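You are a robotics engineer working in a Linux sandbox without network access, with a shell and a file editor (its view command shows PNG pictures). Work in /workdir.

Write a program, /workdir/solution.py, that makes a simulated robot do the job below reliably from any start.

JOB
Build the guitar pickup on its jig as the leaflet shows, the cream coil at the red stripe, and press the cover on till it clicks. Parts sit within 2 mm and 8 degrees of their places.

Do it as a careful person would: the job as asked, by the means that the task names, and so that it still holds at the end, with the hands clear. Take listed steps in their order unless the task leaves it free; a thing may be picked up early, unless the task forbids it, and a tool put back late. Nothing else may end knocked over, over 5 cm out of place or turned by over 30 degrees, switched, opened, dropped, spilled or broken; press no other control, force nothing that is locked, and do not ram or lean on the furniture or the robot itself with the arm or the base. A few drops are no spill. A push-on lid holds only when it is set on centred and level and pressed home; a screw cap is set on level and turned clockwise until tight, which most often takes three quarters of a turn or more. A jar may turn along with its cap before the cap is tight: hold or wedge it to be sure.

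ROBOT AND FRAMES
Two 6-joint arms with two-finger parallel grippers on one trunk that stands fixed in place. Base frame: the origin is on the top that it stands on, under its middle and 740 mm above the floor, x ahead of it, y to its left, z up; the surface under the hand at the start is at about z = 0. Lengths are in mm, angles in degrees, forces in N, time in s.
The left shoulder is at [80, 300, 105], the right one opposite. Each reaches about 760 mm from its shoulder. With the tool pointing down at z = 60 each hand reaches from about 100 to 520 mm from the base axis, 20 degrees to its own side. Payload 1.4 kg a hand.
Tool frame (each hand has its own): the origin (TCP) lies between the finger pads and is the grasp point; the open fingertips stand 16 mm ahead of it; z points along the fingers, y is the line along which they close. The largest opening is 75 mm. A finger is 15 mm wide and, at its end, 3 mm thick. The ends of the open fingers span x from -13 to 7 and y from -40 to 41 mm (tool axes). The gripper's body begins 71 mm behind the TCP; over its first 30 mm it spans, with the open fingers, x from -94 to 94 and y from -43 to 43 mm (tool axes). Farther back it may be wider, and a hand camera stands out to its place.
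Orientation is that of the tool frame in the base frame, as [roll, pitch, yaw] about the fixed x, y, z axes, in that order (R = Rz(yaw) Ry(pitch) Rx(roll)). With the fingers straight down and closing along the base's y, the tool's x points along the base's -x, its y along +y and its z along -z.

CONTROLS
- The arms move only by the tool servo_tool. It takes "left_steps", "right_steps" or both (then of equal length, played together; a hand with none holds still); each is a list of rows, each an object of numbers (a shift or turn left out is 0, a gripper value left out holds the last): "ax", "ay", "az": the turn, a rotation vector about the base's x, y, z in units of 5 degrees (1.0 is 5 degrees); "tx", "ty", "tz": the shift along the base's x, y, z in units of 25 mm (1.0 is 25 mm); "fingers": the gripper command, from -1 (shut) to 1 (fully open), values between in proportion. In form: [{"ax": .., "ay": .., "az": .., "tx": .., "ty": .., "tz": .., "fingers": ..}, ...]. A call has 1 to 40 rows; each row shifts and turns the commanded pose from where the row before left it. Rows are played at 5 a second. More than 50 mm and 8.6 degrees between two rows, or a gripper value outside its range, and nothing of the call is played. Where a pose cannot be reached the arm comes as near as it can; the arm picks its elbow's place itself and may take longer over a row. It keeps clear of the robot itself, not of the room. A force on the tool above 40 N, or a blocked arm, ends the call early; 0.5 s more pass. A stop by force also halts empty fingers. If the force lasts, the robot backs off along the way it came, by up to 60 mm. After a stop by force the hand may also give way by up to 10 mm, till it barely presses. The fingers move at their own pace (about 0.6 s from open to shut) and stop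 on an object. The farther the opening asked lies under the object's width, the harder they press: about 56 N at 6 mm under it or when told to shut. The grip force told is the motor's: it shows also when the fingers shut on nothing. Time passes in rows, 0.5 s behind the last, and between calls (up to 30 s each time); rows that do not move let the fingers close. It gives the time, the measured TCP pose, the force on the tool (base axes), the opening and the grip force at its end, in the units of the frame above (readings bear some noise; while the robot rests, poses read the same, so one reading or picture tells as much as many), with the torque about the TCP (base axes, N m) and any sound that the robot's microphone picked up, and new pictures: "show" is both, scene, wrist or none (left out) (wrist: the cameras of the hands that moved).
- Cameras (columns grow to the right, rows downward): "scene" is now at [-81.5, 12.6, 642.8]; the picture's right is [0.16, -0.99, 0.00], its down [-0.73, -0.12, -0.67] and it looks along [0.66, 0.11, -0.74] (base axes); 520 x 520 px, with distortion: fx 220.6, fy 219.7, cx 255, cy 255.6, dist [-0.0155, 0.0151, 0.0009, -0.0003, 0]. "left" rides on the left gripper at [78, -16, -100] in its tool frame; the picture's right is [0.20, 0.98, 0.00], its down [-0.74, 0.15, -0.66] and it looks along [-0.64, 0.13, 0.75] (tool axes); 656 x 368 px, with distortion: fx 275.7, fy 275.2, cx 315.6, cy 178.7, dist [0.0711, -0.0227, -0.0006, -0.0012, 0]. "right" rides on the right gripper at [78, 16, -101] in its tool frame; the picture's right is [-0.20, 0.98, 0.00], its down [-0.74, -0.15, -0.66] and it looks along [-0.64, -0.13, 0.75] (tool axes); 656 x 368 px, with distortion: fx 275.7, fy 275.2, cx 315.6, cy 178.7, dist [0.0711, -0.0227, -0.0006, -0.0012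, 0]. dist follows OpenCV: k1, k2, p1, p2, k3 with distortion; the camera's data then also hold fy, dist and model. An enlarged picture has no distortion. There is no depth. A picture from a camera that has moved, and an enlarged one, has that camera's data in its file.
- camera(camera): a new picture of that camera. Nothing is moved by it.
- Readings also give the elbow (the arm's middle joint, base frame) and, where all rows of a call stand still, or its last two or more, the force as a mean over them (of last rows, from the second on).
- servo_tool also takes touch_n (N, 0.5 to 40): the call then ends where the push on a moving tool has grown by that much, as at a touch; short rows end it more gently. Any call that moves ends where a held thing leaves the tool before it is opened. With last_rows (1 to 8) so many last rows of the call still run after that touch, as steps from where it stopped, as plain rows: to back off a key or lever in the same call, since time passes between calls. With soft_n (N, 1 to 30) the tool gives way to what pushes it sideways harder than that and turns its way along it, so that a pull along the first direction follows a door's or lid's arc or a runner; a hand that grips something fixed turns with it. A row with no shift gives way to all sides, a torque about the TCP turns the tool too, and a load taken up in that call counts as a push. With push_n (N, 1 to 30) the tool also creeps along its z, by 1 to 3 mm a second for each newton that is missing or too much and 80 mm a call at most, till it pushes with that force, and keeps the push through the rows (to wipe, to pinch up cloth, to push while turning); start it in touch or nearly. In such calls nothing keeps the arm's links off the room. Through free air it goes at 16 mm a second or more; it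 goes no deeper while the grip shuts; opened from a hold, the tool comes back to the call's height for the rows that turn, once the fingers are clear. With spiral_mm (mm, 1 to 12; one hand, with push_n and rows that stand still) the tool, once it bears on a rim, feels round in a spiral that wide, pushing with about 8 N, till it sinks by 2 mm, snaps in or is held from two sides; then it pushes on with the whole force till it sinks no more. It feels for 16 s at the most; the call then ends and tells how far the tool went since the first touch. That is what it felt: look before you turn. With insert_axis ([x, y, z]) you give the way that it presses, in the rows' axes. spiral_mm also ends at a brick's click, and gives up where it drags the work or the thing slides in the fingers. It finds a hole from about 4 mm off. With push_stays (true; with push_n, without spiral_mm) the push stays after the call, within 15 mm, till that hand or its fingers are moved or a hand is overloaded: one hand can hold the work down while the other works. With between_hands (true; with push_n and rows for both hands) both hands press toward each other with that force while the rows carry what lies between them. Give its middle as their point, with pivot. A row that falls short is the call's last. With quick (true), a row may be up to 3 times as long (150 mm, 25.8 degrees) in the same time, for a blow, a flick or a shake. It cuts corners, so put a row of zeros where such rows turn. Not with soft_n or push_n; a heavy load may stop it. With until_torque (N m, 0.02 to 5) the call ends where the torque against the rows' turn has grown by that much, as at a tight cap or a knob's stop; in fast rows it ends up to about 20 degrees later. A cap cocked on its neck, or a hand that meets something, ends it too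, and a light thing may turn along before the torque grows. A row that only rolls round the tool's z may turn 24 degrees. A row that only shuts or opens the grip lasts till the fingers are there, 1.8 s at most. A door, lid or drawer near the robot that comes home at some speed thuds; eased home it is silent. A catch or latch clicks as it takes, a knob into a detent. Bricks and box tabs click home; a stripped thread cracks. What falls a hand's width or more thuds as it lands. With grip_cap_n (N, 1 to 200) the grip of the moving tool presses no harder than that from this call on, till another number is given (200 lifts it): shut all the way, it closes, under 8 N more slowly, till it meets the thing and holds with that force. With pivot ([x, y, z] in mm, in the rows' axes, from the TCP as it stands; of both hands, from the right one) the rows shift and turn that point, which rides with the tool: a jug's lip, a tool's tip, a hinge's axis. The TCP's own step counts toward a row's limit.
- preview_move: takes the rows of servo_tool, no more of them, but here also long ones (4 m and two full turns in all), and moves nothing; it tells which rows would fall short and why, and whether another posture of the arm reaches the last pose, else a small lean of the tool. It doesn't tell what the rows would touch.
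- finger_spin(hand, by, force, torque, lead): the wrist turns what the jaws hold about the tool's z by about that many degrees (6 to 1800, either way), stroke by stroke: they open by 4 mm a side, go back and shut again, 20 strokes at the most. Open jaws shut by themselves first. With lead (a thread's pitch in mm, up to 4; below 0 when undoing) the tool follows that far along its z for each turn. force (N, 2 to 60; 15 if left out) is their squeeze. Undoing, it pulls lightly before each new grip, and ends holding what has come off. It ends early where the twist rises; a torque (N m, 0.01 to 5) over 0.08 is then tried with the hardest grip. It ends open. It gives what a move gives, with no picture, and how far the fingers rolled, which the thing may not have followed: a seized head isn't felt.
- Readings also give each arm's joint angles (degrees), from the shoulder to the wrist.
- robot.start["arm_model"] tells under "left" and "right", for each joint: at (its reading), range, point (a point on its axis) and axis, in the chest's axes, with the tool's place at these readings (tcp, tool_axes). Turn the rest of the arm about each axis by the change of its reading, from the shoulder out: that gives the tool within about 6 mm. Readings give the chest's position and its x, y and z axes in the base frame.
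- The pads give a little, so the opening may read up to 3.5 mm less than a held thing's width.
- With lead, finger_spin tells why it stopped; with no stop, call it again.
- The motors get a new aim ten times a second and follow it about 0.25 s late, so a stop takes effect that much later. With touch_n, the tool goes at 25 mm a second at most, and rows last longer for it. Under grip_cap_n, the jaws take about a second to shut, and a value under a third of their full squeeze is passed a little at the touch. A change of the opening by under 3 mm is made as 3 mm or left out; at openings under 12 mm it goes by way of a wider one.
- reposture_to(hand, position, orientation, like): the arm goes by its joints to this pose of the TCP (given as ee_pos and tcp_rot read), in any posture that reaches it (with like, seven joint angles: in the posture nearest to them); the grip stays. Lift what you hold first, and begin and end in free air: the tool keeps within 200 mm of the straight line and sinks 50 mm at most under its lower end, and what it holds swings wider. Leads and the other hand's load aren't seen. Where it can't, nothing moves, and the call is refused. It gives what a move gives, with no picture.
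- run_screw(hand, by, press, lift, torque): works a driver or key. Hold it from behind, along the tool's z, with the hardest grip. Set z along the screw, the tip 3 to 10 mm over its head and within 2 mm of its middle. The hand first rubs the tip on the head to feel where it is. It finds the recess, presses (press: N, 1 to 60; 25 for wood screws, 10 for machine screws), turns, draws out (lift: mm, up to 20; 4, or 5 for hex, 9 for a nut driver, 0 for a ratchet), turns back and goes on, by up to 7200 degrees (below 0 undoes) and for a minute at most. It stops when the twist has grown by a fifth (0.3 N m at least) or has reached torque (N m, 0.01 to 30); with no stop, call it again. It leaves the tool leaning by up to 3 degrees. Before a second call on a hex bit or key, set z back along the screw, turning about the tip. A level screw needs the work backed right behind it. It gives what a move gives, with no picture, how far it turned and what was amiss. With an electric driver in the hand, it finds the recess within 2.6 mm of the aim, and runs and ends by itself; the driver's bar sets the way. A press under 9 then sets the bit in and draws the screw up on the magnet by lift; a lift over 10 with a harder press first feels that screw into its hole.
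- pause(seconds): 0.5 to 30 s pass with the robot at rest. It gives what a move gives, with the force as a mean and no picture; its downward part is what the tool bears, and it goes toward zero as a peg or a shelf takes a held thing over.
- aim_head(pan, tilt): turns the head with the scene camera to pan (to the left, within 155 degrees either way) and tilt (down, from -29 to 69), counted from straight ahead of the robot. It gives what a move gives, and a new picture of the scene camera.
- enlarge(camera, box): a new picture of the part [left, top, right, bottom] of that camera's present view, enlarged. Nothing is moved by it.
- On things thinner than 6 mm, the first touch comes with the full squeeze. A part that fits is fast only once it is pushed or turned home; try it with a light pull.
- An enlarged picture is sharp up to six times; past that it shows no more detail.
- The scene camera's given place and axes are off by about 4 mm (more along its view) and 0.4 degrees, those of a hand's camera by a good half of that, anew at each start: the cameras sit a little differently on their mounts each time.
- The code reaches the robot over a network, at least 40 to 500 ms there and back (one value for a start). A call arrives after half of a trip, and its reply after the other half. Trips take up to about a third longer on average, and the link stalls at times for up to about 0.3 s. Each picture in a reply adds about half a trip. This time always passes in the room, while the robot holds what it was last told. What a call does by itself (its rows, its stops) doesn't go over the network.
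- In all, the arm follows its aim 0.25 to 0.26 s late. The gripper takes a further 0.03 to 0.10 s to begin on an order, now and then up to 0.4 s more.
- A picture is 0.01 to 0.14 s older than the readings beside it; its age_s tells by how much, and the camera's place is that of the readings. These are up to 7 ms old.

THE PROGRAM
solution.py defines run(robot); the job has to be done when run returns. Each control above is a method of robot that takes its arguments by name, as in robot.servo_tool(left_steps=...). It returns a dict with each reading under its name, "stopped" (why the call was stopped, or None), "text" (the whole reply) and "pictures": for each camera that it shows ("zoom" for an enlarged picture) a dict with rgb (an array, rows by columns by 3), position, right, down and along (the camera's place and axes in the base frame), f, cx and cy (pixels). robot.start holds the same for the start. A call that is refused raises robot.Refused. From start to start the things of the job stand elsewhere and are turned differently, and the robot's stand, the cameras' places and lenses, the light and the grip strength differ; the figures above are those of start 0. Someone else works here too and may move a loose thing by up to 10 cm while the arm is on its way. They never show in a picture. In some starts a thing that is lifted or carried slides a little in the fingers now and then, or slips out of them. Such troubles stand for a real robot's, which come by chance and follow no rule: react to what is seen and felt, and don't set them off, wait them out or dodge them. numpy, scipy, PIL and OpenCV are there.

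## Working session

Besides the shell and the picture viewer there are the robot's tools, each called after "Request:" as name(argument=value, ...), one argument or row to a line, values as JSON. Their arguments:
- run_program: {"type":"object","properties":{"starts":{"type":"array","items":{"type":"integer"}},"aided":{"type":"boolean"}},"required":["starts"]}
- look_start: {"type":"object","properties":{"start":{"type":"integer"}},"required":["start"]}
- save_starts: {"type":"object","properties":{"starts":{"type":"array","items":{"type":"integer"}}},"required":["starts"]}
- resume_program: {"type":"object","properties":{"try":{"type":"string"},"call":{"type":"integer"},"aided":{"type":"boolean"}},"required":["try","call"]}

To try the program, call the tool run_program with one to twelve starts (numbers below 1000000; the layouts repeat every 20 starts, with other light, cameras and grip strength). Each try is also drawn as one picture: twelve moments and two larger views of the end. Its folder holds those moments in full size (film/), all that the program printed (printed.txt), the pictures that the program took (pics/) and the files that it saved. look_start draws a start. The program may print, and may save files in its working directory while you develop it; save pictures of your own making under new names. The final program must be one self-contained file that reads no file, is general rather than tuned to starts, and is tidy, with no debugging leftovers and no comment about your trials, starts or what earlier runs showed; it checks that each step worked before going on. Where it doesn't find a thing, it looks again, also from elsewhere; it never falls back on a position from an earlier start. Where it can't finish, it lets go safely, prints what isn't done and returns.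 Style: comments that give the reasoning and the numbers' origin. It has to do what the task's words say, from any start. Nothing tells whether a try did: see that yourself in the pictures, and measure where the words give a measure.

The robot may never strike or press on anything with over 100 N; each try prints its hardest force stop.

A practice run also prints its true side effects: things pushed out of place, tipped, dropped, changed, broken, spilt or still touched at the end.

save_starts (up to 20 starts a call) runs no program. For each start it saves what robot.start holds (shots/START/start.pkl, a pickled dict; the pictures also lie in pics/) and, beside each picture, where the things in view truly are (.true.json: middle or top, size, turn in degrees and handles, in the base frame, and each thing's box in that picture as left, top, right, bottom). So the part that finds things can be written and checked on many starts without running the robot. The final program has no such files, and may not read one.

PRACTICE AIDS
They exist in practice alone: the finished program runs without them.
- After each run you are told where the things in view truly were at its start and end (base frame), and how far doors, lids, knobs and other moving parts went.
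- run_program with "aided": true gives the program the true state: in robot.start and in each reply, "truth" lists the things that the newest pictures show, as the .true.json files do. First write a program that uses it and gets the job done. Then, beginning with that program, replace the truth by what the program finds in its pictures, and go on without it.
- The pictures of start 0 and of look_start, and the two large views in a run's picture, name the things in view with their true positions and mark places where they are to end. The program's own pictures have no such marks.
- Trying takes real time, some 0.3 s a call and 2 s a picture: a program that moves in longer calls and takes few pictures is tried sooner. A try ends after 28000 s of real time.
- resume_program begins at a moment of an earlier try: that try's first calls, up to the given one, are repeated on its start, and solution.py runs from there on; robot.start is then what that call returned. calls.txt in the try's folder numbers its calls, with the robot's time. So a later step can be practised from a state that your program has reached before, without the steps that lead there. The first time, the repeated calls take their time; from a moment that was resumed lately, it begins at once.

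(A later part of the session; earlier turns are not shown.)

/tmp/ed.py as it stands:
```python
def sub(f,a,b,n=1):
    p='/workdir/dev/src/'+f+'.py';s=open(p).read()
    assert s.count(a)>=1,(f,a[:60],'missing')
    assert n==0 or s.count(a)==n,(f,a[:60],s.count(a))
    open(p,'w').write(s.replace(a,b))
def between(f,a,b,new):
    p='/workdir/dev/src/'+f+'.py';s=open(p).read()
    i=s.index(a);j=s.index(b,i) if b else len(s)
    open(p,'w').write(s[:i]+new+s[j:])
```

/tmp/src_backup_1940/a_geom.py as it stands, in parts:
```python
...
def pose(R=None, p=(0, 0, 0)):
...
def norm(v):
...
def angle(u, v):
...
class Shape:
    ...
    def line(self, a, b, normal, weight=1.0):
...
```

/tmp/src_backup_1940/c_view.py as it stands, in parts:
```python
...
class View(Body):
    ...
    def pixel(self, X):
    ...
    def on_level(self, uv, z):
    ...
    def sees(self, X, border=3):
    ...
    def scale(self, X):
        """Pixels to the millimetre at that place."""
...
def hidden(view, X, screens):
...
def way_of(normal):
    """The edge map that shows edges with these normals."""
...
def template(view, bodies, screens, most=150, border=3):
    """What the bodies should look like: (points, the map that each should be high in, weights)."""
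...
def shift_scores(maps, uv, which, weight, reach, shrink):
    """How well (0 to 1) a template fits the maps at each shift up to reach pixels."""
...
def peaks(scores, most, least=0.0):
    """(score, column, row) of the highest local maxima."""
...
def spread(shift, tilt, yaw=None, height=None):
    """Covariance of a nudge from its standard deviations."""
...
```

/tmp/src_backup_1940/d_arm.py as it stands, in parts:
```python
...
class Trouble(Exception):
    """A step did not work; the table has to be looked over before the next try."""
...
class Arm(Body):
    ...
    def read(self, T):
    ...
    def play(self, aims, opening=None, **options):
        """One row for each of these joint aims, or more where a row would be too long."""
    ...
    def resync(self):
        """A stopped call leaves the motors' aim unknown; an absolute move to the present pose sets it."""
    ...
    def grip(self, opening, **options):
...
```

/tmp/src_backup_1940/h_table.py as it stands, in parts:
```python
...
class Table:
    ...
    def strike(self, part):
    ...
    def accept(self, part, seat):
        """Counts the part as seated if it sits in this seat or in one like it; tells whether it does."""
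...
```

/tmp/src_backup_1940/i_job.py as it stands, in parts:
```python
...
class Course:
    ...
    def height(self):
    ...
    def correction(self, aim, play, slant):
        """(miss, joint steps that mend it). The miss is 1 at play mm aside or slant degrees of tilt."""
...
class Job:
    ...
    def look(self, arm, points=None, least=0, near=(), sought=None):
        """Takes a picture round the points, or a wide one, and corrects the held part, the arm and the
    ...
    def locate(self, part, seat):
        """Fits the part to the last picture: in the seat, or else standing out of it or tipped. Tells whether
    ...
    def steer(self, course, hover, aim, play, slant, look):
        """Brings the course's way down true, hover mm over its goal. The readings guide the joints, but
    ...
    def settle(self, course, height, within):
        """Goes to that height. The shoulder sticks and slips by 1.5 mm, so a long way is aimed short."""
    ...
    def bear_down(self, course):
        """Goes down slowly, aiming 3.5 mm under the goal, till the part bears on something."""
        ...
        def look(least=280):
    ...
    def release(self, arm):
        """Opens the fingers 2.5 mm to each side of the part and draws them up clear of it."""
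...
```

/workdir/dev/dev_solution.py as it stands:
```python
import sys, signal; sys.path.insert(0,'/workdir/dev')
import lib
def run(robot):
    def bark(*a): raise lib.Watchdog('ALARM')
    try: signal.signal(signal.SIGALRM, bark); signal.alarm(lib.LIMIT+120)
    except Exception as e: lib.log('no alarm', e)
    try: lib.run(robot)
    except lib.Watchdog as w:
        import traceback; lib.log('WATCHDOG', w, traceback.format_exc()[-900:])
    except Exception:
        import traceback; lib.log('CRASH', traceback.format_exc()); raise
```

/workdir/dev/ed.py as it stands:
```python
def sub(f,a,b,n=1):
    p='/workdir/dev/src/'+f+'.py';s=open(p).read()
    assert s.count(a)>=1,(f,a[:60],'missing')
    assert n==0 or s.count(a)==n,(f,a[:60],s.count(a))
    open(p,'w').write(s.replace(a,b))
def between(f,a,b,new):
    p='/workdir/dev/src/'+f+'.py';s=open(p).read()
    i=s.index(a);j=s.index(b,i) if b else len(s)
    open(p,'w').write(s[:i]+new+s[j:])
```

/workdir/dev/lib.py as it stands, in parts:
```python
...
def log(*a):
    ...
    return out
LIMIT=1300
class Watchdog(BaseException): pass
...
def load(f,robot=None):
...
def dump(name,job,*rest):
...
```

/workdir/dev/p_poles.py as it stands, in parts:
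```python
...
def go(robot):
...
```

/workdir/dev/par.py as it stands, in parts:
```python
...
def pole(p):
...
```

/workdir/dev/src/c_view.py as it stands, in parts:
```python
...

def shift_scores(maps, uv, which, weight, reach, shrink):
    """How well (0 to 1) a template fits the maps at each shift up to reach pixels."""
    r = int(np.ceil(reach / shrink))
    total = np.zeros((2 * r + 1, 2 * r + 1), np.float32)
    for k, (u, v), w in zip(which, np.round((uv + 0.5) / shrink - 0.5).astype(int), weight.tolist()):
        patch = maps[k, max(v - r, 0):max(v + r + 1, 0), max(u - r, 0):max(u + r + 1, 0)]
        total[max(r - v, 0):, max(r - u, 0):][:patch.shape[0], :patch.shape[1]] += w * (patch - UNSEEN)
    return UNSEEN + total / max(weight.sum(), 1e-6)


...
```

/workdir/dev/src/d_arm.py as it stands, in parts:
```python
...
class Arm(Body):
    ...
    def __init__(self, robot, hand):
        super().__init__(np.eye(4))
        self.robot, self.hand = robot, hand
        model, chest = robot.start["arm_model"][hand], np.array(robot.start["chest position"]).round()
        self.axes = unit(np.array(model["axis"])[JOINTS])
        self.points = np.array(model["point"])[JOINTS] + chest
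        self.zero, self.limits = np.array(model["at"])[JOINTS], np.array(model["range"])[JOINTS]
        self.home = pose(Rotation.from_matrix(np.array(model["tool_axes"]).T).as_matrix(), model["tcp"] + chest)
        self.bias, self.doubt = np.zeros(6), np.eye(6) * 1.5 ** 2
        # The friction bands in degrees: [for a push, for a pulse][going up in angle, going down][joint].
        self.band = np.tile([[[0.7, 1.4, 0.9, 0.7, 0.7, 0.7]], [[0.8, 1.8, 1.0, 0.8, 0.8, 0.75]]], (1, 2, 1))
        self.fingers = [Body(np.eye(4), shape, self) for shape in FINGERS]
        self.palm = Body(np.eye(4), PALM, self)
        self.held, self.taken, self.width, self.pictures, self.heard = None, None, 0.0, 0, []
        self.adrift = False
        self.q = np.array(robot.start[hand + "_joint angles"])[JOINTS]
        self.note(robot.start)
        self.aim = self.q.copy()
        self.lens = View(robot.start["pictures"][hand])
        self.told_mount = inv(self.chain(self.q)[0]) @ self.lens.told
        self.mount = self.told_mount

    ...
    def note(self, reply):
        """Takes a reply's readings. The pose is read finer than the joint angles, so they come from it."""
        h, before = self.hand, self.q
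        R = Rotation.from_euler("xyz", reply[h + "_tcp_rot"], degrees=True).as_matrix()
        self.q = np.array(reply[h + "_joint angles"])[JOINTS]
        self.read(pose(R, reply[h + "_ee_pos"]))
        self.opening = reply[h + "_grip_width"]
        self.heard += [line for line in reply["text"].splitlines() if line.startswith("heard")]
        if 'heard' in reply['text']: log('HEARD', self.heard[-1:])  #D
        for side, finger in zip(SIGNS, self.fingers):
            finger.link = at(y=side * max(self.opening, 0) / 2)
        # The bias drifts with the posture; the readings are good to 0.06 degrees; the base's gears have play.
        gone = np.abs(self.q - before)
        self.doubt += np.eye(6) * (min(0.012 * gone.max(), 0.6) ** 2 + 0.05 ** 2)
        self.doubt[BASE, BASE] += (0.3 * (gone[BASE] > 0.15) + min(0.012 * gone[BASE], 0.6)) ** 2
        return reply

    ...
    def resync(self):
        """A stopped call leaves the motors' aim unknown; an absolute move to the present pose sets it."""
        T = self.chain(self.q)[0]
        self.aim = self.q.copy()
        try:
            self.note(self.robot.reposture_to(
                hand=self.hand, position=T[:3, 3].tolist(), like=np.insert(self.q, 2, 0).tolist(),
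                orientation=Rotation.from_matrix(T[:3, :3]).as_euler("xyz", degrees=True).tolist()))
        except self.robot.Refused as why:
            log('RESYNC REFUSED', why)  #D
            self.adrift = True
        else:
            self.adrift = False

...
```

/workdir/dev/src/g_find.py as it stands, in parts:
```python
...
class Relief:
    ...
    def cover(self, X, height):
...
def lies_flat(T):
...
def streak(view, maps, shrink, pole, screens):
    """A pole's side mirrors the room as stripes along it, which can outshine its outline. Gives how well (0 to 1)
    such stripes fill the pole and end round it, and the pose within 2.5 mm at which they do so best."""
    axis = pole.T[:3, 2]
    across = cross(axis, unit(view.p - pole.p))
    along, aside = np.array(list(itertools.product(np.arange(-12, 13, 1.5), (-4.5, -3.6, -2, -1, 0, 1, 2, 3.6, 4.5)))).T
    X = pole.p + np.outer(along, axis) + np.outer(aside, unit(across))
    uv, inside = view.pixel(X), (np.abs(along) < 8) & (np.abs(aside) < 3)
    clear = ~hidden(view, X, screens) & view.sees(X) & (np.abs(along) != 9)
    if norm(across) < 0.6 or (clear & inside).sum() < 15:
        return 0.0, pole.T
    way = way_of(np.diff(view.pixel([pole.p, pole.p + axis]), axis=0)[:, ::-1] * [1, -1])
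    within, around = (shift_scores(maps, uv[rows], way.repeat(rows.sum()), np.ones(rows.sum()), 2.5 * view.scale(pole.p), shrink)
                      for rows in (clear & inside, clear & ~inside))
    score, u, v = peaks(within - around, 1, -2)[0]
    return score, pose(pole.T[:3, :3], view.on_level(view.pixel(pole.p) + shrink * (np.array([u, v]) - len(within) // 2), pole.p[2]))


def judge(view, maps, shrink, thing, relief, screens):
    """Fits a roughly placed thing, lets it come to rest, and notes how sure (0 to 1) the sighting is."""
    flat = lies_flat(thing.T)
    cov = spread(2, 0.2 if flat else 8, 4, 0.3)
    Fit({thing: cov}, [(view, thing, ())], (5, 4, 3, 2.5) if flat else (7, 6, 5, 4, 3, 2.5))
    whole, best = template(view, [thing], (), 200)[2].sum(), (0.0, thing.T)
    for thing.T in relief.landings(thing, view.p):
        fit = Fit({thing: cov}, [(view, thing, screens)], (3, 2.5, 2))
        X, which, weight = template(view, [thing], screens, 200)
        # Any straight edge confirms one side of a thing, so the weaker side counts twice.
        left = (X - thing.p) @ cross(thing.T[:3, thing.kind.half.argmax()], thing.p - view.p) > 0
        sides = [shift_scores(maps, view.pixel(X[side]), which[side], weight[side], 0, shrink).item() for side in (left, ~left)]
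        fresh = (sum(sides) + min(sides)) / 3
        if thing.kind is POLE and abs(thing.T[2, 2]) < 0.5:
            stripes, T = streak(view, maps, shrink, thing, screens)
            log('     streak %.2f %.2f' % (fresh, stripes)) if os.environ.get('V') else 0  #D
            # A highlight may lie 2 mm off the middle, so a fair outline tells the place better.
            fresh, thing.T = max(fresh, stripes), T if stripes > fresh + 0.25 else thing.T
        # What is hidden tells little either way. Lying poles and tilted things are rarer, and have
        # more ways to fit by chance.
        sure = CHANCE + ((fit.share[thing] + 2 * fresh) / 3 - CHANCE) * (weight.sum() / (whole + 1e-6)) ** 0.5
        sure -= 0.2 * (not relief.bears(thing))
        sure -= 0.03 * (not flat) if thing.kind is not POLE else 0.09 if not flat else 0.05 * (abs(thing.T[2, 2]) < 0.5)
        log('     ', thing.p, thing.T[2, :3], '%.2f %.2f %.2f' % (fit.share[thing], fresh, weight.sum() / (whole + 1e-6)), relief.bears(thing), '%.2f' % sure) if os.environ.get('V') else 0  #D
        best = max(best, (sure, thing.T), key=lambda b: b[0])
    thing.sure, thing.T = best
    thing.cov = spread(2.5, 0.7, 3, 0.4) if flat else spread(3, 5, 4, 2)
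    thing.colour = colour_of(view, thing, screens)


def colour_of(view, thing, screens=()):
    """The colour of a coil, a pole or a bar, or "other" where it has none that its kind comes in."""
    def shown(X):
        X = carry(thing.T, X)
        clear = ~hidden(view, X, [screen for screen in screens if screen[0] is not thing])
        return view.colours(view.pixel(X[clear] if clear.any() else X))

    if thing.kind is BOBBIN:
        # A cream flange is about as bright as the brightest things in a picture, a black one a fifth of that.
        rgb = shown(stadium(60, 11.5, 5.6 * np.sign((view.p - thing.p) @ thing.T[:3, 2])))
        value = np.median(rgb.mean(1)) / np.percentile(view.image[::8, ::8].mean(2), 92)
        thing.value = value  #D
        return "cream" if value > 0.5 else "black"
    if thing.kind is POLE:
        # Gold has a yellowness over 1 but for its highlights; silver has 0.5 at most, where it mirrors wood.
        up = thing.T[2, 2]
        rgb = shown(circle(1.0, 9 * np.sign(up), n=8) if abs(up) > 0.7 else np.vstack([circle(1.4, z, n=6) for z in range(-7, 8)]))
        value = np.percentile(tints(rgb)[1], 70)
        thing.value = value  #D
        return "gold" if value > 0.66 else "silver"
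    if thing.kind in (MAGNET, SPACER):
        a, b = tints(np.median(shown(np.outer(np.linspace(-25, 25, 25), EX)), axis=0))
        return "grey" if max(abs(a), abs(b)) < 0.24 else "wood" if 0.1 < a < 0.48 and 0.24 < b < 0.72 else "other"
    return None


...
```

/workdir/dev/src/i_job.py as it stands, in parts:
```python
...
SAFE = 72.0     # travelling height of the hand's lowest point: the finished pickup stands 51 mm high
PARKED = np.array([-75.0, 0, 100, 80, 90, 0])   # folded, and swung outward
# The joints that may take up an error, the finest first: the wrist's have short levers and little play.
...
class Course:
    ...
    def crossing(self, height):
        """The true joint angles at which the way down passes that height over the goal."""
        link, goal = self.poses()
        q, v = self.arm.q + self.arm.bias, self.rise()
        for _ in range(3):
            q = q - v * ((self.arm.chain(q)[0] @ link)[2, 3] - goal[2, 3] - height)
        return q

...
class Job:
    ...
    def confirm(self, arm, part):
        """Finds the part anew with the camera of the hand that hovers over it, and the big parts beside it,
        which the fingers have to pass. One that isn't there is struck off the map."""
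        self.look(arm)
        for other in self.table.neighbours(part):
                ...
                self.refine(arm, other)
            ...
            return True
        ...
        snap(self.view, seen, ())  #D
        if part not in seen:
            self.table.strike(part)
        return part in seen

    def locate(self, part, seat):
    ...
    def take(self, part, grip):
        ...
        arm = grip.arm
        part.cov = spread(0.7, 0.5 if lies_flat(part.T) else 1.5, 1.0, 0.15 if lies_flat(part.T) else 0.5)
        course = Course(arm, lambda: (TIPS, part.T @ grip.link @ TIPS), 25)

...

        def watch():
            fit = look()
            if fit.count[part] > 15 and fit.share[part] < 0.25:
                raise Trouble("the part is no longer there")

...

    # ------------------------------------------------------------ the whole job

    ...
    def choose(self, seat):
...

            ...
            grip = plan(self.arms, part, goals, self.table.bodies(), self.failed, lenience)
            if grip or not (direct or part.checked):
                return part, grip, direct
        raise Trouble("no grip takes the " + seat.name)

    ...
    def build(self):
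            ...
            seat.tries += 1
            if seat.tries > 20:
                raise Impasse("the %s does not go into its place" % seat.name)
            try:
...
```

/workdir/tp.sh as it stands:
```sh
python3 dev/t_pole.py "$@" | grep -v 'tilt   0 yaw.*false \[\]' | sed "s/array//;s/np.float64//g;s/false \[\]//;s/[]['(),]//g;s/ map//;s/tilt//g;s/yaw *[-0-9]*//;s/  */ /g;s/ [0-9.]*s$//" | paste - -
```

View /tmp/a.png

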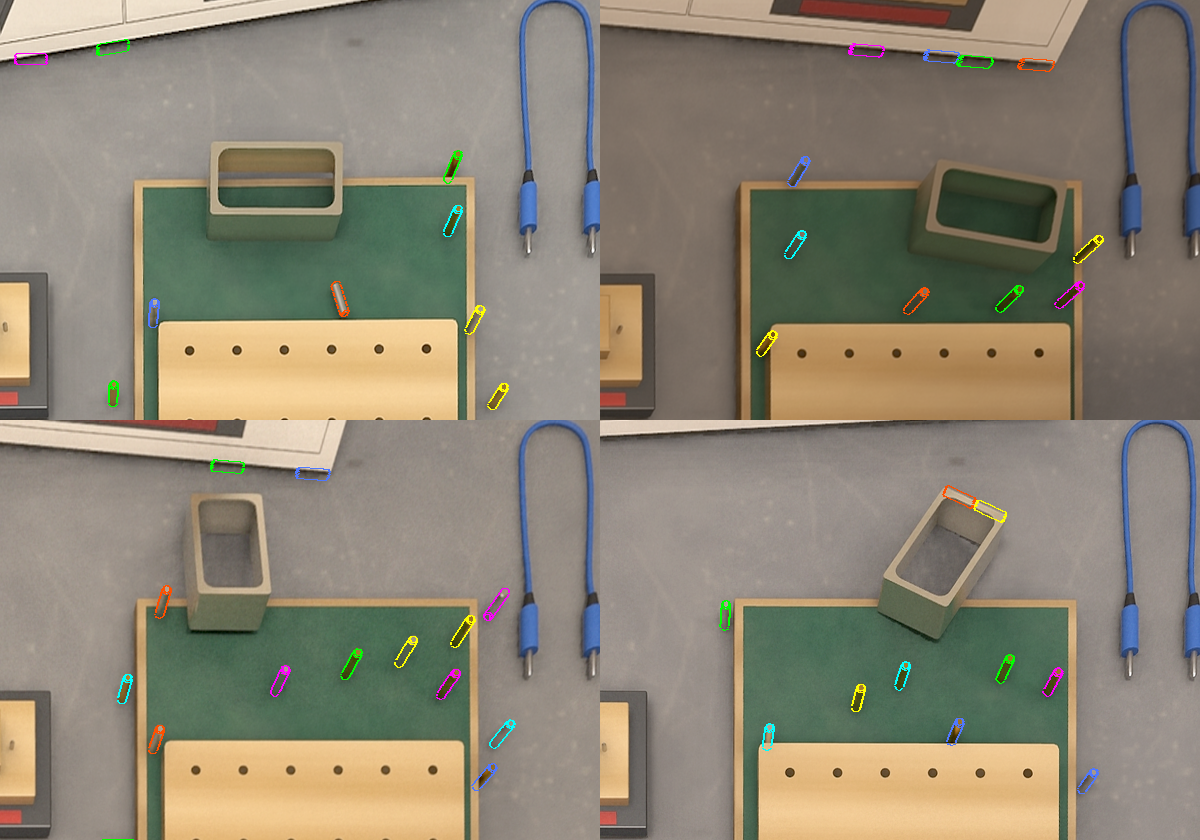

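```bash
cd /workdir; python3 - <<'E'
import sys; sys.path.insert(0,'/workdir/dev')
from ed import *
between('g_find','''    uv, inside = view.pixel(X), (np.abs(along) < 8)''','''def judge(view''','''    clear, middle = ~hidden(view, X, screens) & view.sees(X), np.abs(aside) < 3
    zones = [clear & zone for zone in (middle & (np.abs(along) < 8), ~middle, middle & (along > 10), middle & (along < -10))]
    if norm(across) < 0.6 or zones[0].sum() < 15:
        return 0.0, pole.T
    way = way_of(np.diff(view.pixel([pole.p, pole.p + axis]), axis=0)[:, ::-1] * [1, -1]).repeat(len(X))
    within, *around = (shift_scores(maps, view.pixel(X[zone]), way, np.ones(zone.sum()), 2.5 * view.scale(pole.p), shrink)
                       for zone in zones if zone.any())
    score, u, v = peaks(within - np.max(around, axis=0), 1, -2)[0]
    uv = view.pixel(pole.p) + shrink * (np.array([u, v]) - len(within) // 2)
    return score, pose(pole.T[:3, :3], view.on_level(uv, pole.p[2]))


''')
E
grep -n -A22 '^def streak' dev/src/g_find.py | tail -8; ./tp.sh | grep -o '[0-9/]* silv 90[^	]*\|false.*'| paste - -; NOSNAP=1 python3 dev/t_map.py | sed 's/ ![ms]0[^ ]* t0\/0//g; s/ b0[^ ]*//g'
```

```text
172-    uv = view.pixel(pole.p) + shrink * (np.array([u, v]) - len(within) // 2)
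173-    return score, pose(pole.T[:3, :3], view.on_level(uv, pole.p[2]))
174-
175-
176-def judge(view, maps, shrink, thing, relief, screens):
177-    """Fits a roughly placed thing, lets it come to rest, and notes how sure (0 to 1) the sighting is."""
178-    flat = lies_flat(thing.T)
179-    cov = spread(2, 0.2 if flat else 8, 4, 0.3)
11/02 silv 90 | silv 0.50 d -1.8 -0.2 0.4 90	11/06 silv 90 | silv 0.60 d 0.5 0.7 0.4 90
11/10 silv 90 | silv 0.47 d 0.2 -0.5 0.4 90 false silver 0.57	11/18 silv 90 | silv 0.50 d -1.7 -1. 0.4 90
16/00 silv 90 | silv 0.54 d -1.8 -0. 0.4 90	16/01 silv 90 | silv 0.55 d -2.4 -0.3 0.4 90
16/02 silv 90 | silv 0.52 d -0.4 -0.1 0.4 90	16/03 silv 90 | silv 0.57 d -1. -0.3 0.4 90
16/04 silv 90 |	16/05 silv 90 |
16/10 silv 90 | silv 0.62 d -0.1 -0. 0.4 90	16/11 silv 90 | silv 0.65 d -0.6 -0.4 0.4 90
6/01 silv 90 | silv 0.65 d -0.6 -0.5 0.4 90	6/04 silv 90 | silv 0.51 d -0.6 -0.5 0.4 90
6/07 silv 90 |	6/14 silv 90 | silv 0.62 d -0.3 -0.9 0.4 90
0 !p0.40/0.07[43,35,13] t0/0 !p0.38/0.10[162,,22,-19] t89/0 MISS [] | 20
1 !c0.46/0.00[-5,,2,,4] t15/15 !p0.38/0.24[,45,-70,,-7] t89/0 MISS [('s',-2,-106,9)] | 20
2 !p0.68/1.25[-4,,2,,7] t0/0 p0.48/0.10 !p0.39/0.22[,99,,,2,-19] t89/0 !p0.37/0.22[108,,22,-19] t89/0 MISS [] | 19
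3 !p0.41/0.06[,,2,-13,,-7] t89/0 MISS [] | 19
4 !p0.66/1.15[,,0,-67,,,0] t0/0 p0.49/0.13 MISS [] | 20
5 !p0.44/0.20[,,8,-17,-19] t89/0 MISS [('s',-84,-69,9)] | 20
6 !p0.42/0.04[,,0,-13,,-7] t89/0 !p0.39/0.00[18,-3,-7] t89/0 MISS [] | 19
7 !p0.53/0.38[,2,-1,,0] t34/0 !p0.36/0.30[,8,,9,-7] t89/0 !p0.35/0.34[,6,,9,-7] t89/0 MISS [] | 20
8 p0.47/1.15 p0.42/0.16 !p0.40/0.08[23,51,,1] t0/0 !p0.35/0.07[,,7,-13,,-7] t89/0 MISS [('s',68,72,21)] | 19
9 !p0.81/1.21[20,24,,0] t0/0 !p0.43/0.08[,,1,-12,,-7] t89/0 !p0.37/0.08[-1,44,14] t0/0 MISS [] | 20
10 !p0.56/0.16[-8,,8,11] t0/0 p0.49/1.39 !p0.38/0.17[109,,54,-19] t89/0 MISS [] | 20
11 MISS [] | 20
12 !p0.51/0.15[-7,,4,11] t0/0 !p0.49/0.25[,,9,-12,,-7] t89/0 p0.49/1.18 !p0.39/0.10[-3,34,14] t0/0 MISS [] | 20
13 p0.50/1.26 p0.49/0.13 p0.49/0.12 !p0.38/0.15[,,2,-11,,-7] t89/0 !p0.35/0.06[33,37,21] t0/90 MISS [] | 20
14 !p0.63/1.14[-4,,3,,9] t23/0 !p0.42/0.11[,10,-17,-19] t89/0 !p0.42/0.13[-4,,4,,7] t0/90 !p0.36/0.06[17,-1,-7] t89/0 !p0.36/0.23[-6,,2,,0] t0/0 MISS [('s',98,-60,2),('s',70,86,21)] | 21
15 !p0.64/1.45[,10,-34,,,0] t0/0 p0.41/0.18 MISS [('s',70,-34,21)] | 20
16 !c0.63/0.00[-9,12,,3] t19/4 !p0.39/0.21[,85,-42,-19] t89/0 !p0.39/0.27[100,-18,-12] t0/0 MISS [('o',77,-94,21)] | 20
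17 !p0.45/0.11[,,2,-14,,-7] t89/0 p0.44/0.17 !p0.38/0.06[11,,4,-7] t89/0 MISS [('s',82,-60,9),('g',-99,-96,2)] | 20
18 !p0.47/0.13[,6,-3,-7] t89/0 MISS [] | 20
19 !p0.47/0.09[,,19,-140,,-19] t89/0 MISS [] | 20
```

```bash
cd /workdir; python3 - <<'E'
import sys; sys.path.insert(0,'/workdir/dev')
from ed import *
# visible share
sub('c_view','''def shift_scores(''','''def share_in_sight(view, body, screens):
    return template(view, [body], screens, 200)[2].sum() / (template(view, [body], (), 200)[2].sum() + 1e-6)


def shift_scores(''')
sub('g_find','''    whole, best = template(view, [thing], (), 200)[2].sum(), (0.0, thing.T)
''','''    best = 0.0, thing.T
''')
sub('g_find','''(weight.sum() / (whole + 1e-6)) ** 0.5''','''share_in_sight(view, thing, screens) ** 0.5''')
sub('g_find','''fresh, weight.sum() / (whole + 1e-6))''','''fresh, share_in_sight(view, thing, screens))''')
sub('g_find','''        return "gold" if value > 0.66 else "silver"
''','''        return "gold" if value > 0.66 else "silver" if value > -0.15 else "other"
''')
sub('i_job','''        if part not in seen:
            self.table.strike(part)
        return part in seen
''','''        if part in seen or part.checked and share_in_sight(self.view, part, self.screens) < 0.65:
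            return True
        self.table.strike(part)
        return False
''')
sub('i_job','''which the fingers have to pass. One that isn't there is struck off the map."""''','''which the fingers have to pass. One that isn't there is struck off the map, unless it has been seen
        from close by and is now half hidden."""''')
sub('i_job','''            if fit.count[part] > 15 and fit.share[part] < 0.25:''','''            if part.kind is not POLE and fit.count[part] > 15 and fit.share[part] < 0.25:''')
sub('i_job','''        part.cov = spread(0.7, 0.5 if lies_flat(part.T) else 1.5, 1.0, 0.15 if lies_flat(part.T) else 0.5)
''','''        # A lying pole's highlight would draw a loose fit aside.
        shift = 0.35 if part.kind is POLE and abs(part.T[2, 2]) < 0.5 else 0.7
        part.cov = spread(shift, 0.5, 1.0, 0.15) if lies_flat(part.T) else spread(shift, 1.5, 1.0, 0.5)
''')
sub('i_job','''            if grip or not (direct or part.checked):
                return part, grip, direct
''','''            if grip and part.kind is POLE and not part.checked and angle((part.T @ grip.link)[:3, 2], -EZ) > 20:
                return part, None, direct   # a board's edge may hide it from a leaning hand
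            if grip or not (direct or part.checked):
                return part, grip, direct
''')
# cover
between('i_job','''        for _ in range(3):
            if not self.steer(course, seat.hover''','''    # ------------------------------------------------------------ the whole job''','''        arm.heard = []
        for _ in range(3):
            if not self.steer(course, seat.hover, seat.aim, seat.play, 2.0 if part.kind is POLE else 1.3, look):
                raise Trouble("the part does not come over its place")
            if drop:
                self.settle(course, drop, 1.3)
            else:
                self.bear_down(course)
            arm.doubt += np.eye(6) * 0.15 ** 2
            look()
            course.correction(drop, 1, 1)  #D
            if course.height() < seat.caught and (part.kind is not COVER or self.press(arm)):
                break
            log('NOT IN')  #D
            if arm.adrift:
                arm.resync()
            course.go(seat.hover + 1)
        else:
            raise Trouble("the part does not go in")
        if part.kind is COVER:   # the click has told that it is home
            part.T = seat.T
            self.table.accept(part, seat)
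            return self.release(arm)
        self.release(arm)
        arm.grip(OPEN)   # narrow fingers can hide the part
        part.T = seat.T
        look()
        dump('placed', self, arm, part, seat)  #D
        if not self.locate(part, seat):
            raise Trouble("the part is not to be seen in its place")
        self.table.accept(part, seat)

    def press(self, arm):
        """Presses the held cover down, ever harder, till it clicks; a push fit takes 24 N at the most."""
        arm.adrift = True
        for force in (10, 20, 30):
            arm.play([arm.aim] * 8, push_n=force, push_stays=True)
            if any("snap" in sound or "click" in sound for sound in arm.heard):
                return True
        return False

''')
sub('d_arm','''        self.opening = reply[h + "_grip_width"]
''','''        self.opening, self.time = reply[h + "_grip_width"], reply["t"]
''')
sub('i_job','''            if seat.tries > 20:
''','''            if seat.tries > 20 or max(arm.time for arm in self.arms) > PATIENCE:
''')
sub('i_job','''PARKED = ''','''PATIENCE = 2700   # seconds after which the job is given up: three times what it takes
PARKED = ''')
E
grep -n '"t"' -r dev/*.py | head -3; python3 -c "
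import pickle;d=pickle.load(open('/workdir/shots/0/start.pkl','rb'));print(d['t'])" ; grep -h -i 'heard' runs/*/log.txt | sort | uniq -c | sort -rn | head
```

```text
0.0
      1 F [2.5, 2.8, 17.1] [-0.19, 0.09, 0.05] None ['t: 725.4', 'heard: snap']
```

```bash
cd /workdir; python3 - <<'E'
import sys; sys.path.insert(0,'/workdir/dev')
from ed import *
between('i_job','''        arm.adrift = True
        for force in (10, 20, 30):''','''    # ------------------------------------------------------------ the whole job''','''        for force in (10, 20, 30):
            try:
                arm.adrift = True
                arm.play([arm.aim] * 8, push_n=force, push_stays=True)
            except Trouble:
                if not arm.clicked:
                    raise
            if arm.clicked:
                break
        return arm.clicked

''')
sub('i_job','''        arm.heard = []
''','''        arm.clicked = False
''')
sub('d_arm','''        self.heard += [line for line in reply["text"].splitlines() if line.startswith("heard")]
        if 'heard' in reply['text']: log('HEARD', self.heard[-1:])  #D
''','''        heard = " ".join(line for line in reply["text"].splitlines() if line.startswith("heard"))
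        self.clicked |= "snap" in heard or "click" in heard
        if heard: log('HEARD', heard)  #D
''')
sub('d_arm','''        self.held, self.taken, self.width, self.pictures, self.heard = None, None, 0.0, 0, []
        self.adrift = False
''','''        self.held, self.taken, self.width, self.pictures = None, None, 0.0, 0
        self.adrift, self.clicked = False, False
''')
sub('d_arm','''        except self.robot.Refused as why:
            log('RESYNC REFUSED', why)  #D
''','''        except self.robot.Refused:
            log('RESYNC REFUSED')  #D
''')
E
cat > dev/build.py <<'E'
import glob,re,sys
out=[open('/workdir/dev/head.txt').read().rstrip()]
for f in sorted(glob.glob('/workdir/dev/src/*.py')):
    out.append('\n'.join(l for l in open(f).read().rstrip().split('\n') if not l.endswith('#D')))
s=out[0]+'\n'+'\n\n\n'.join(out[1:])+'\n'
assert not re.search(r'\b(log|snap|dump|save|freeze)\(',s.replace('np.log(','')),re.findall(r'.*\b(?:log|snap|dump|save|freeze)\(.*',s)
compile(s,'solution.py','exec')
open(sys.argv[1] if len(sys.argv)>1 else '/workdir/solution.py','w').write(s);print(s.count('\n'),'lines')
E
cat > dev/head.txt <<'E'
"""Builds a guitar pickup on its jig, in the leaflet's order: baseplate, magnet, two spacers, the cream coil at the
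red stripe and the black one, six silver poles in the cream coil, six gold ones in the black, and the cover.

The scene camera maps the table by fitting edge models of the parts to its pictures. The arms' readings are
millimetres and degrees off, so the hand's camera finds the hand's true pose from the jig and the boards before
each fine move. Each part is looked at before it is taken, in the fingers and in its place; when a step fails, the
table is mapped anew and the step is tried again.
"""
E
python3 dev/build.py /tmp/built.py; python3 -m pyflakes /tmp/built.py 2>&1 | head; sed -i 's/^LIMIT=1300/LIMIT=1500/' dev/lib.py; cp dev/dev_solution.py solution.py; cat ev.sh lg.sh
```

```text
2287 lines
python3.13: No module named pyflakes
#!/bin/bash
# events of a run
./lg.sh $1 '^   \(nudge\|error\|look\|held\|bias\|slid\)\|snap\|^  \(link\|closed\|found\)\|^fixtures\|^ *locate' | cut -c1-${2:-170}
#!/bin/bash
# lg.sh run [grep -v pattern]
cat /workdir/runs/$1*/log.txt | grep -v "${2:-zzzz}" | sed 's/np.float64//g; s/  */ /g; s/\[ /[/g; s/ \]/]/g; s/0\.\([] ]\)/0\1/g' | awk '/^ snap/{printf " #%s",$2;next}{printf "\n%s",$0}'; echo
```

Request:
run_program(
  starts=[1,2,3,8,16,19],
)

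```text
start 1: the program ran to its end; ended at 843 s after 627 calls; force stops 0; side effects: none; picture: runs/030_start1/film.png
truly, at the start (base frame, mm): pickup baseplate middle [350.0, 225.0, 29.0], turned -90.0 degrees; bar magnet middle [350.0, 140.0, 23.0], turned -90.0 degrees; maple spacer middle [300.0, 140.0, 23.0], turned -90.0 degrees; maple spacer middle [255.0, 140.0, 23.0], turned -90.0 degrees; cream coil bobbin middle [222.0, 152.0, 18.0], turned 107.0 degrees; black coil bobbin middle [404.0, 96.0, 14.0], turned -169.0 degrees; silver pole piece middle [360.0, -323.0, 9.0], turned -135.0 degrees; silver pole piece middle [401.0, -144.0, 9.0], turned -148.0 degrees; gold pole piece middle [388.0, -294.0, 21.0], turned 80.0 degrees; open pickup cover middle [400.0, -217.0, 20.0], turned 40.0 degrees; red mini plug middle [374.0, 312.0, 5.0], turned 90.0 degrees; red mini plug middle [374.0, 348.0, 5.0], turned 90.0 degrees; red harness lead middle [449.0, 330.0, 2.0]; blue mini plug middle [374.0, -352.0, 5.0], turned 90.0 degrees; red mini plug middle [374.0, 382.0, 5.0], turned 90.0 degrees; blue harness lead middle [449.0, -370.0, 2.0]
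truly, at the end (base frame, mm): pickup baseplate middle [300.0, -20.0, 33.0], turned -90.0 degrees; cream coil bobbin middle [291.0, -20.0, 45.0], turned 90.0 degrees; black coil bobbin middle [309.0, -20.0, 45.0], turned -90.0 degrees; silver pole piece middle [291.0, 5.0, 42.0], turned -101.0 degrees; silver pole piece middle [291.0, -25.0, 42.0], turned -178.0 degrees; silver pole piece middle [291.0, -35.0, 42.0], turned -137.0 degrees; silver pole piece middle [291.0, -45.0, 42.0], turned 134.0 degrees; silver pole piece middle [291.0, -15.0, 42.0], turned -135.0 degrees; silver pole piece middle [291.0, -5.0, 42.0], turned -44.0 degrees; gold pole piece middle [310.0, -45.0, 42.0], turned 20.0 degrees; gold pole piece middle [309.0, -5.0, 42.0], turned 19.0 degrees; gold pole piece middle [309.0, -25.0, 42.0], turned 120.0 degrees; gold pole piece middle [309.0, -35.0, 42.0], turned -75.0 degrees; gold pole piece middle [309.0, 5.0, 42.0], turned 37.0 degrees; gold pole piece middle [309.0, -15.0, 42.0], turned -129.0 degrees; open pickup cover middle [300.0, -20.0, 42.0], turned 89.0 degrees
The pickup is built.

start 2: the program ran to its end; ended at 1085 s after 615 calls; force stops 0; side effects: none; picture: runs/030_start2/film.png
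truly, at the start (base frame, mm): pickup baseplate middle [304.0, 320.0, 29.0], turned -93.0 degrees; bar magnet middle [299.0, 235.0, 23.0], turned -93.0 degrees; maple spacer middle [249.0, 238.0, 23.0], turned -93.0 degrees; maple spacer middle [204.0, 241.0, 23.0], turned -93.0 degrees; cream coil bobbin middle [234.0, 338.0, 18.0], turned -55.0 degrees; black coil bobbin middle [154.0, 326.0, 9.0], turned -97.0 degrees; open pickup cover middle [354.0, -143.0, 19.0], turned 148.0 degrees; blue harness lead middle [399.0, -270.0, 2.0]; blue harness lead middle [399.0, -340.0, 2.0]; blue mini plug middle [324.0, -288.0, 5.0], turned 90.0 degrees; blue mini plug middle [324.0, -322.0, 5.0], turned 90.0 degrees; blue mini plug middle [324.0, -252.0, 5.0], turned 90.0 degrees; blue mini plug middle [324.0, -358.0, 5.0], turned 90.0 degrees; blue harness lead middle [399.0, -410.0, 2.0]; blue mini plug middle [324.0, -392.0, 5.0], turned 90.0 degrees; coil parts board middle [257.0, 283.0, 14.0], turned -93.0 degrees
truly, at the end (base frame, mm): pickup baseplate middle [250.0, 80.0, 33.0], turned 90.0 degrees; maple spacer middle [265.0, 80.0, 36.0], turned -90.0 degrees; cream coil bobbin middle [241.0, 80.0, 45.0], turned -90.0 degrees; black coil bobbin middle [117.0, 321.0, 9.0], turned -124.0 degrees; open pickup cover middle [354.0, -143.0, 19.0], turned 148.0 degrees; coil parts board middle [257.0, 283.0, 14.0], turned -93.0 degrees; yellow scrap tray middle [215.0, -432.0, 13.0], turned -90.0 degrees; red mini plug middle [324.0, 412.0, 5.0], turned 90.0 degrees; pickup jig middle [250.0, 80.0, 16.0], turned -90.0 degrees; red mini plug middle [324.0, 448.0, 5.0], turned 90.0 degrees; blue mini plug middle [324.0, -428.0, 5.0], turned 90.0 degrees; red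 mini plug middle [324.0, 482.0, 5.0], turned 90.0 degrees; blue mini plug middle [324.0, -392.0, 5.0], turned 90.0 degrees; red harness lead middle [399.0, 430.0, 2.0]; blue mini plug middle [324.0, -358.0, 5.0], turned 90.0 degrees; red mini plug middle [324.0, 518.0, 5.0], turned 90.0 degrees
Stopped: the black coil does not go into its place.

start 3: the program ran to its end; ended at 1339 s after 692 calls; force stops 0; side effects: none; picture: runs/030_start3/film.png
truly, at the start (base frame, mm): pickup baseplate middle [350.0, 175.0, 29.0], turned -90.0 degrees; bar magnet middle [350.0, 90.0, 23.0], turned -90.0 degrees; maple spacer middle [300.0, 90.0, 23.0], turned -90.0 degrees; maple spacer middle [255.0, 90.0, 23.0], turned -90.0 degrees; cream coil bobbin middle [388.0, 22.0, 6.0], turned 17.0 degrees; black coil bobbin middle [196.0, 125.0, 9.0], turned 87.0 degrees; silver pole piece middle [381.0, -259.0, 21.0], turned 45.0 degrees; silver pole piece middle [357.0, -183.0, 21.0], turned -71.0 degrees; gold pole piece middle [394.0, -236.0, 9.0], turned -152.0 degrees; gold pole piece middle [347.0, -265.0, 21.0], turned -52.0 degrees; open pickup cover middle [363.0, -340.0, 22.0], turned 25.0 degrees; red mini plug middle [374.0, 298.0, 5.0], turned 90.0 degrees; red mini plug middle [374.0, 262.0, 5.0], turned 90.0 degrees; red mini plug middle [374.0, 332.0, 5.0], turned 90.0 degrees; red harness lead middle [449.0, 280.0, 2.0]; red mini plug middle [374.0, 368.0, 5.0], turned 90.0 degrees
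truly, at the end (base frame, mm): pickup baseplate middle [300.0, -70.0, 33.0], turned -90.0 degrees; maple spacer middle [315.0, -71.0, 36.0], turned -90.0 degrees; cream coil bobbin middle [292.0, -70.0, 45.0], turned -90.0 degrees; black coil bobbin middle [-50.0, 121.0, 9.0], turned 160.0 degrees; open pickup cover middle [363.0, -340.0, 22.0], turned 25.0 degrees; yellow scrap tray middle [265.0, -582.0, 13.0], turned -90.0 degrees; blue mini plug middle [374.0, -508.0, 5.0], turned 90.0 degrees; yellow mini plug middle [374.0, 508.0, 5.0], turned 90.0 degrees; blue mini plug middle [374.0, -542.0, 5.0], turned 90.0 degrees; blue mini plug middle [374.0, -472.0, 5.0], turned 90.0 degrees; yellow mini plug middle [374.0, 472.0, 5.0], turned 90.0 degrees; blue mini plug middle [374.0, -578.0, 5.0], turned 90.0 degrees; blue mini plug middle [374.0, -438.0, 5.0], turned 90.0 degrees; red mini plug middle [374.0, 438.0, 5.0], turned 90.0 degrees; blue mini plug middle [374.0, -402.0, 5.0], turned 90.0 degrees; red mini plug middle [374.0, 402.0, 5.0], turned 90.0 degrees
Stopped: no black coil is to be found.
Not done: black coil, silver pole, silver pole, silver pole, silver pole, silver pole, silver pole, gold pole, gold pole, gold pole, gold pole, gold pole, gold pole, cover

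start 8: the program ran to its end; ended at 979 s after 721 calls; force stops 0; side effects: none; picture: runs/030_start8/film.png
truly, at the start (base frame, mm): pickup baseplate middle [357.0, 307.0, 29.0], turned -100.0 degrees; bar magnet middle [343.0, 223.0, 23.0], turned -100.0 degrees; maple spacer middle [294.0, 232.0, 23.0], turned -100.0 degrees; maple spacer middle [250.0, 239.0, 23.0], turned -100.0 degrees; cream coil bobbin middle [391.0, 187.0, 12.0], turned 102.0 degrees; black coil bobbin middle [313.0, 367.0, 18.0], turned 77.0 degrees; gold pole piece middle [394.0, -123.0, 9.0], turned -4.0 degrees; open pickup cover middle [379.0, -178.0, 22.0], turned 78.0 degrees; blue mini plug middle [374.0, -288.0, 5.0], turned 90.0 degrees; blue mini plug middle [374.0, -322.0, 5.0], turned 90.0 degrees; blue mini plug middle [374.0, -252.0, 5.0], turned 90.0 degrees; blue harness lead middle [449.0, -270.0, 2.0]; blue mini plug middle [374.0, -358.0, 5.0], turned 90.0 degrees; blue harness lead middle [449.0, -340.0, 2.0]; coil parts board middle [306.0, 275.0, 14.0], turned -100.0 degrees; blue mini plug middle [374.0, -392.0, 5.0], turned 90.0 degrees
truly, at the end (base frame, mm): pickup baseplate middle [300.0, 80.0, 33.0], turned 90.0 degrees; bar magnet middle [300.0, 80.0, 36.0], turned -91.0 degrees; cream coil bobbin middle [291.0, 80.0, 45.0], turned 90.0 degrees; black coil bobbin middle [309.0, 80.0, 45.0], turned 90.0 degrees; silver pole piece middle [291.0, 65.0, 42.0], turned 82.0 degrees; silver pole piece middle [291.0, 85.0, 42.0], turned 103.0 degrees; silver pole piece middle [291.0, 95.0, 42.0], turned -140.0 degrees; silver pole piece middle [291.0, 76.0, 42.0], turned 0.0 degrees; silver pole piece middle [291.0, 55.0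, 42.0], turned 136.0 degrees; silver pole piece middle [291.0, 105.0, 42.0], turned 16.0 degrees; gold pole piece middle [309.0, 105.0, 42.0], turned -175.0 degrees; gold pole piece middle [309.0, 65.0, 42.0], turned -149.0 degrees; gold pole piece middle [309.0, 55.0, 42.0], turned 124.0 degrees; gold pole piece middle [309.0, 95.0, 42.0], turned 144.0 degrees; gold pole piece middle [309.0, 85.0, 42.0], turned -59.0 degrees; gold pole piece middle [309.0, 75.0, 42.0], turned 47.0 degrees
The pickup is built.

start 16: the program ran to its end; ended at 370 s after 205 calls; force stops 0; side effects: none; picture: runs/030_start16/film.png
truly, at the start (base frame, mm): pickup baseplate middle [312.0, 172.0, 29.0], turned -94.0 degrees; bar magnet middle [306.0, 87.0, 23.0], turned -94.0 degrees; maple spacer middle [256.0, 91.0, 23.0], turned -94.0 degrees; maple spacer middle [211.0, 95.0, 23.0], turned -94.0 degrees; cream coil bobbin middle [218.0, 179.0, 18.0], turned -94.0 degrees; black coil bobbin middle [167.0, 193.0, 9.0], turned -79.0 degrees; open pickup cover middle [330.0, -369.0, 21.0], turned 133.0 degrees; red harness lead middle [399.0, 280.0, 2.0]; red harness lead middle [399.0, 350.0, 2.0]; red mini plug middle [324.0, 298.0, 5.0], turned 90.0 degrees; red mini plug middle [324.0, 262.0, 5.0], turned 90.0 degrees; red mini plug middle [324.0, 332.0, 5.0], turned 90.0 degrees; red mini plug middle [324.0, 368.0, 5.0], turned 90.0 degrees; red harness lead middle [399.0, 420.0, 2.0]; red mini plug middle [324.0, 402.0, 5.0], turned 90.0 degrees; blue harness lead middle [399.0, -420.0, 2.0]
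truly, at the end (base frame, mm): pickup baseplate middle [250.0, -70.0, 33.0], turned -90.0 degrees; maple spacer middle [236.0, -70.0, 36.0], turned -90.0 degrees; cream coil bobbin middle [242.0, -70.0, 45.0], turned -90.0 degrees; black coil bobbin middle [167.0, 193.0, 9.0], turned -79.0 degrees; pickup jig middle [250.0, -70.0, 16.0], turned -90.0 degrees; yellow mini plug middle [324.0, 508.0, 5.0], turned 90.0 degrees; yellow mini plug middle [324.0, 472.0, 5.0], turned 90.0 degrees; red mini plug middle [324.0, 438.0, 5.0], turned 90.0 degrees; red mini plug middle [324.0, 402.0, 5.0], turned 90.0 degrees; red mini plug middle [324.0, 368.0, 5.0], turned 90.0 degrees; pole piece board middle [255.0, -275.0, 10.0], turned -90.0 degrees; coil parts board middle [264.0, 135.0, 14.0], turned -94.0 degrees; red mini plug middle [324.0, 332.0, 5.0], turned 90.0 degrees; yellow harness lead middle [399.0, 490.0, 2.0]; red harness lead middle [399.0, 420.0, 2.0]; red mini plug middle [324.0, 298.0, 5.0], turned 90.0 degrees
Stopped: the black coil does not go into its place.
Not done: black coil, silver pole, silver pole, silver pole, silver pole, silver pole, silver pole, gold pole, gold pole, gold pole, gold pole, gold pole, gold pole, cover

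start 19: the program ran to its end; ended at 1172 s after 672 calls; force stops 0; side effects: hb gold on the floor; picture: runs/030_start19/film.png
truly, at the start (base frame, mm): pickup baseplate middle [350.0, 125.0, 29.0], turned -90.0 degrees; bar magnet middle [350.0, 40.0, 23.0], turned -90.0 degrees; maple spacer middle [300.0, 40.0, 23.0], turned -90.0 degrees; maple spacer middle [255.0, 40.0, 23.0], turned -90.0 degrees; cream coil bobbin middle [224.0, 146.0, 18.0], turned -124.0 degrees; black coil bobbin middle [414.0, 100.0, 9.0], turned -99.0 degrees; silver pole piece middle [377.0, -244.0, 21.0], turned 124.0 degrees; silver pole piece middle [343.0, -313.0, 21.0], turned -139.0 degrees; gold pole piece middle [348.0, -239.0, 21.0], turned 152.0 degrees; gold pole piece middle [379.0, -273.0, 21.0], turned -131.0 degrees; gold pole piece middle [366.0, -304.0, 21.0], turned 21.0 degrees; gold pole piece middle [399.0, -244.0, 9.0], turned 77.0 degrees; open pickup cover middle [352.0, -404.0, 22.0], turned -39.0 degrees; red mini plug middle [374.0, 282.0, 5.0], turned 90.0 degrees; red mini plug middle [374.0, 318.0, 5.0], turned 90.0 degrees; red mini plug middle [374.0, 248.0, 5.0], turned 90.0 degrees
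truly, at the end (base frame, mm): pickup baseplate middle [300.0, -120.0, 33.0], turned -90.0 degrees; cream coil bobbin middle [292.0, -120.0, 45.0], turned -90.0 degrees; black coil bobbin middle [309.0, -120.0, 45.0], turned 89.0 degrees; open pickup cover middle [354.0, -404.0, 22.0], turned -38.0 degrees; yellow scrap tray middle [265.0, -632.0, 13.0], turned -90.0 degrees; blue mini plug middle [374.0, -522.0, 5.0], turned 90.0 degrees; blue mini plug middle [374.0, -488.0, 5.0], turned 90.0 degrees; blue mini plug middle [374.0, -558.0, 5.0], turned 90.0 degrees; pole piece board middle [306.0, -325.0, 10.0], turned -89.0 degrees; blue mini plug middle [374.0, -452.0, 5.0], turned 90.0 degrees; blue mini plug middle [374.0, -592.0, 5.0], turned 90.0 degrees; blue mini plug middle [374.0, -628.0, 5.0], turned 90.0 degrees; yellow mini plug middle [374.0, 458.0, 5.0], turned 90.0 degrees; yellow mini plug middle [374.0, 422.0, 5.0], turned 90.0 degrees; red mini plug middle [374.0, 388.0, 5.0], turned 90.0 degrees; blue harness lead middle [449.0, -540.0, 2.0]
```

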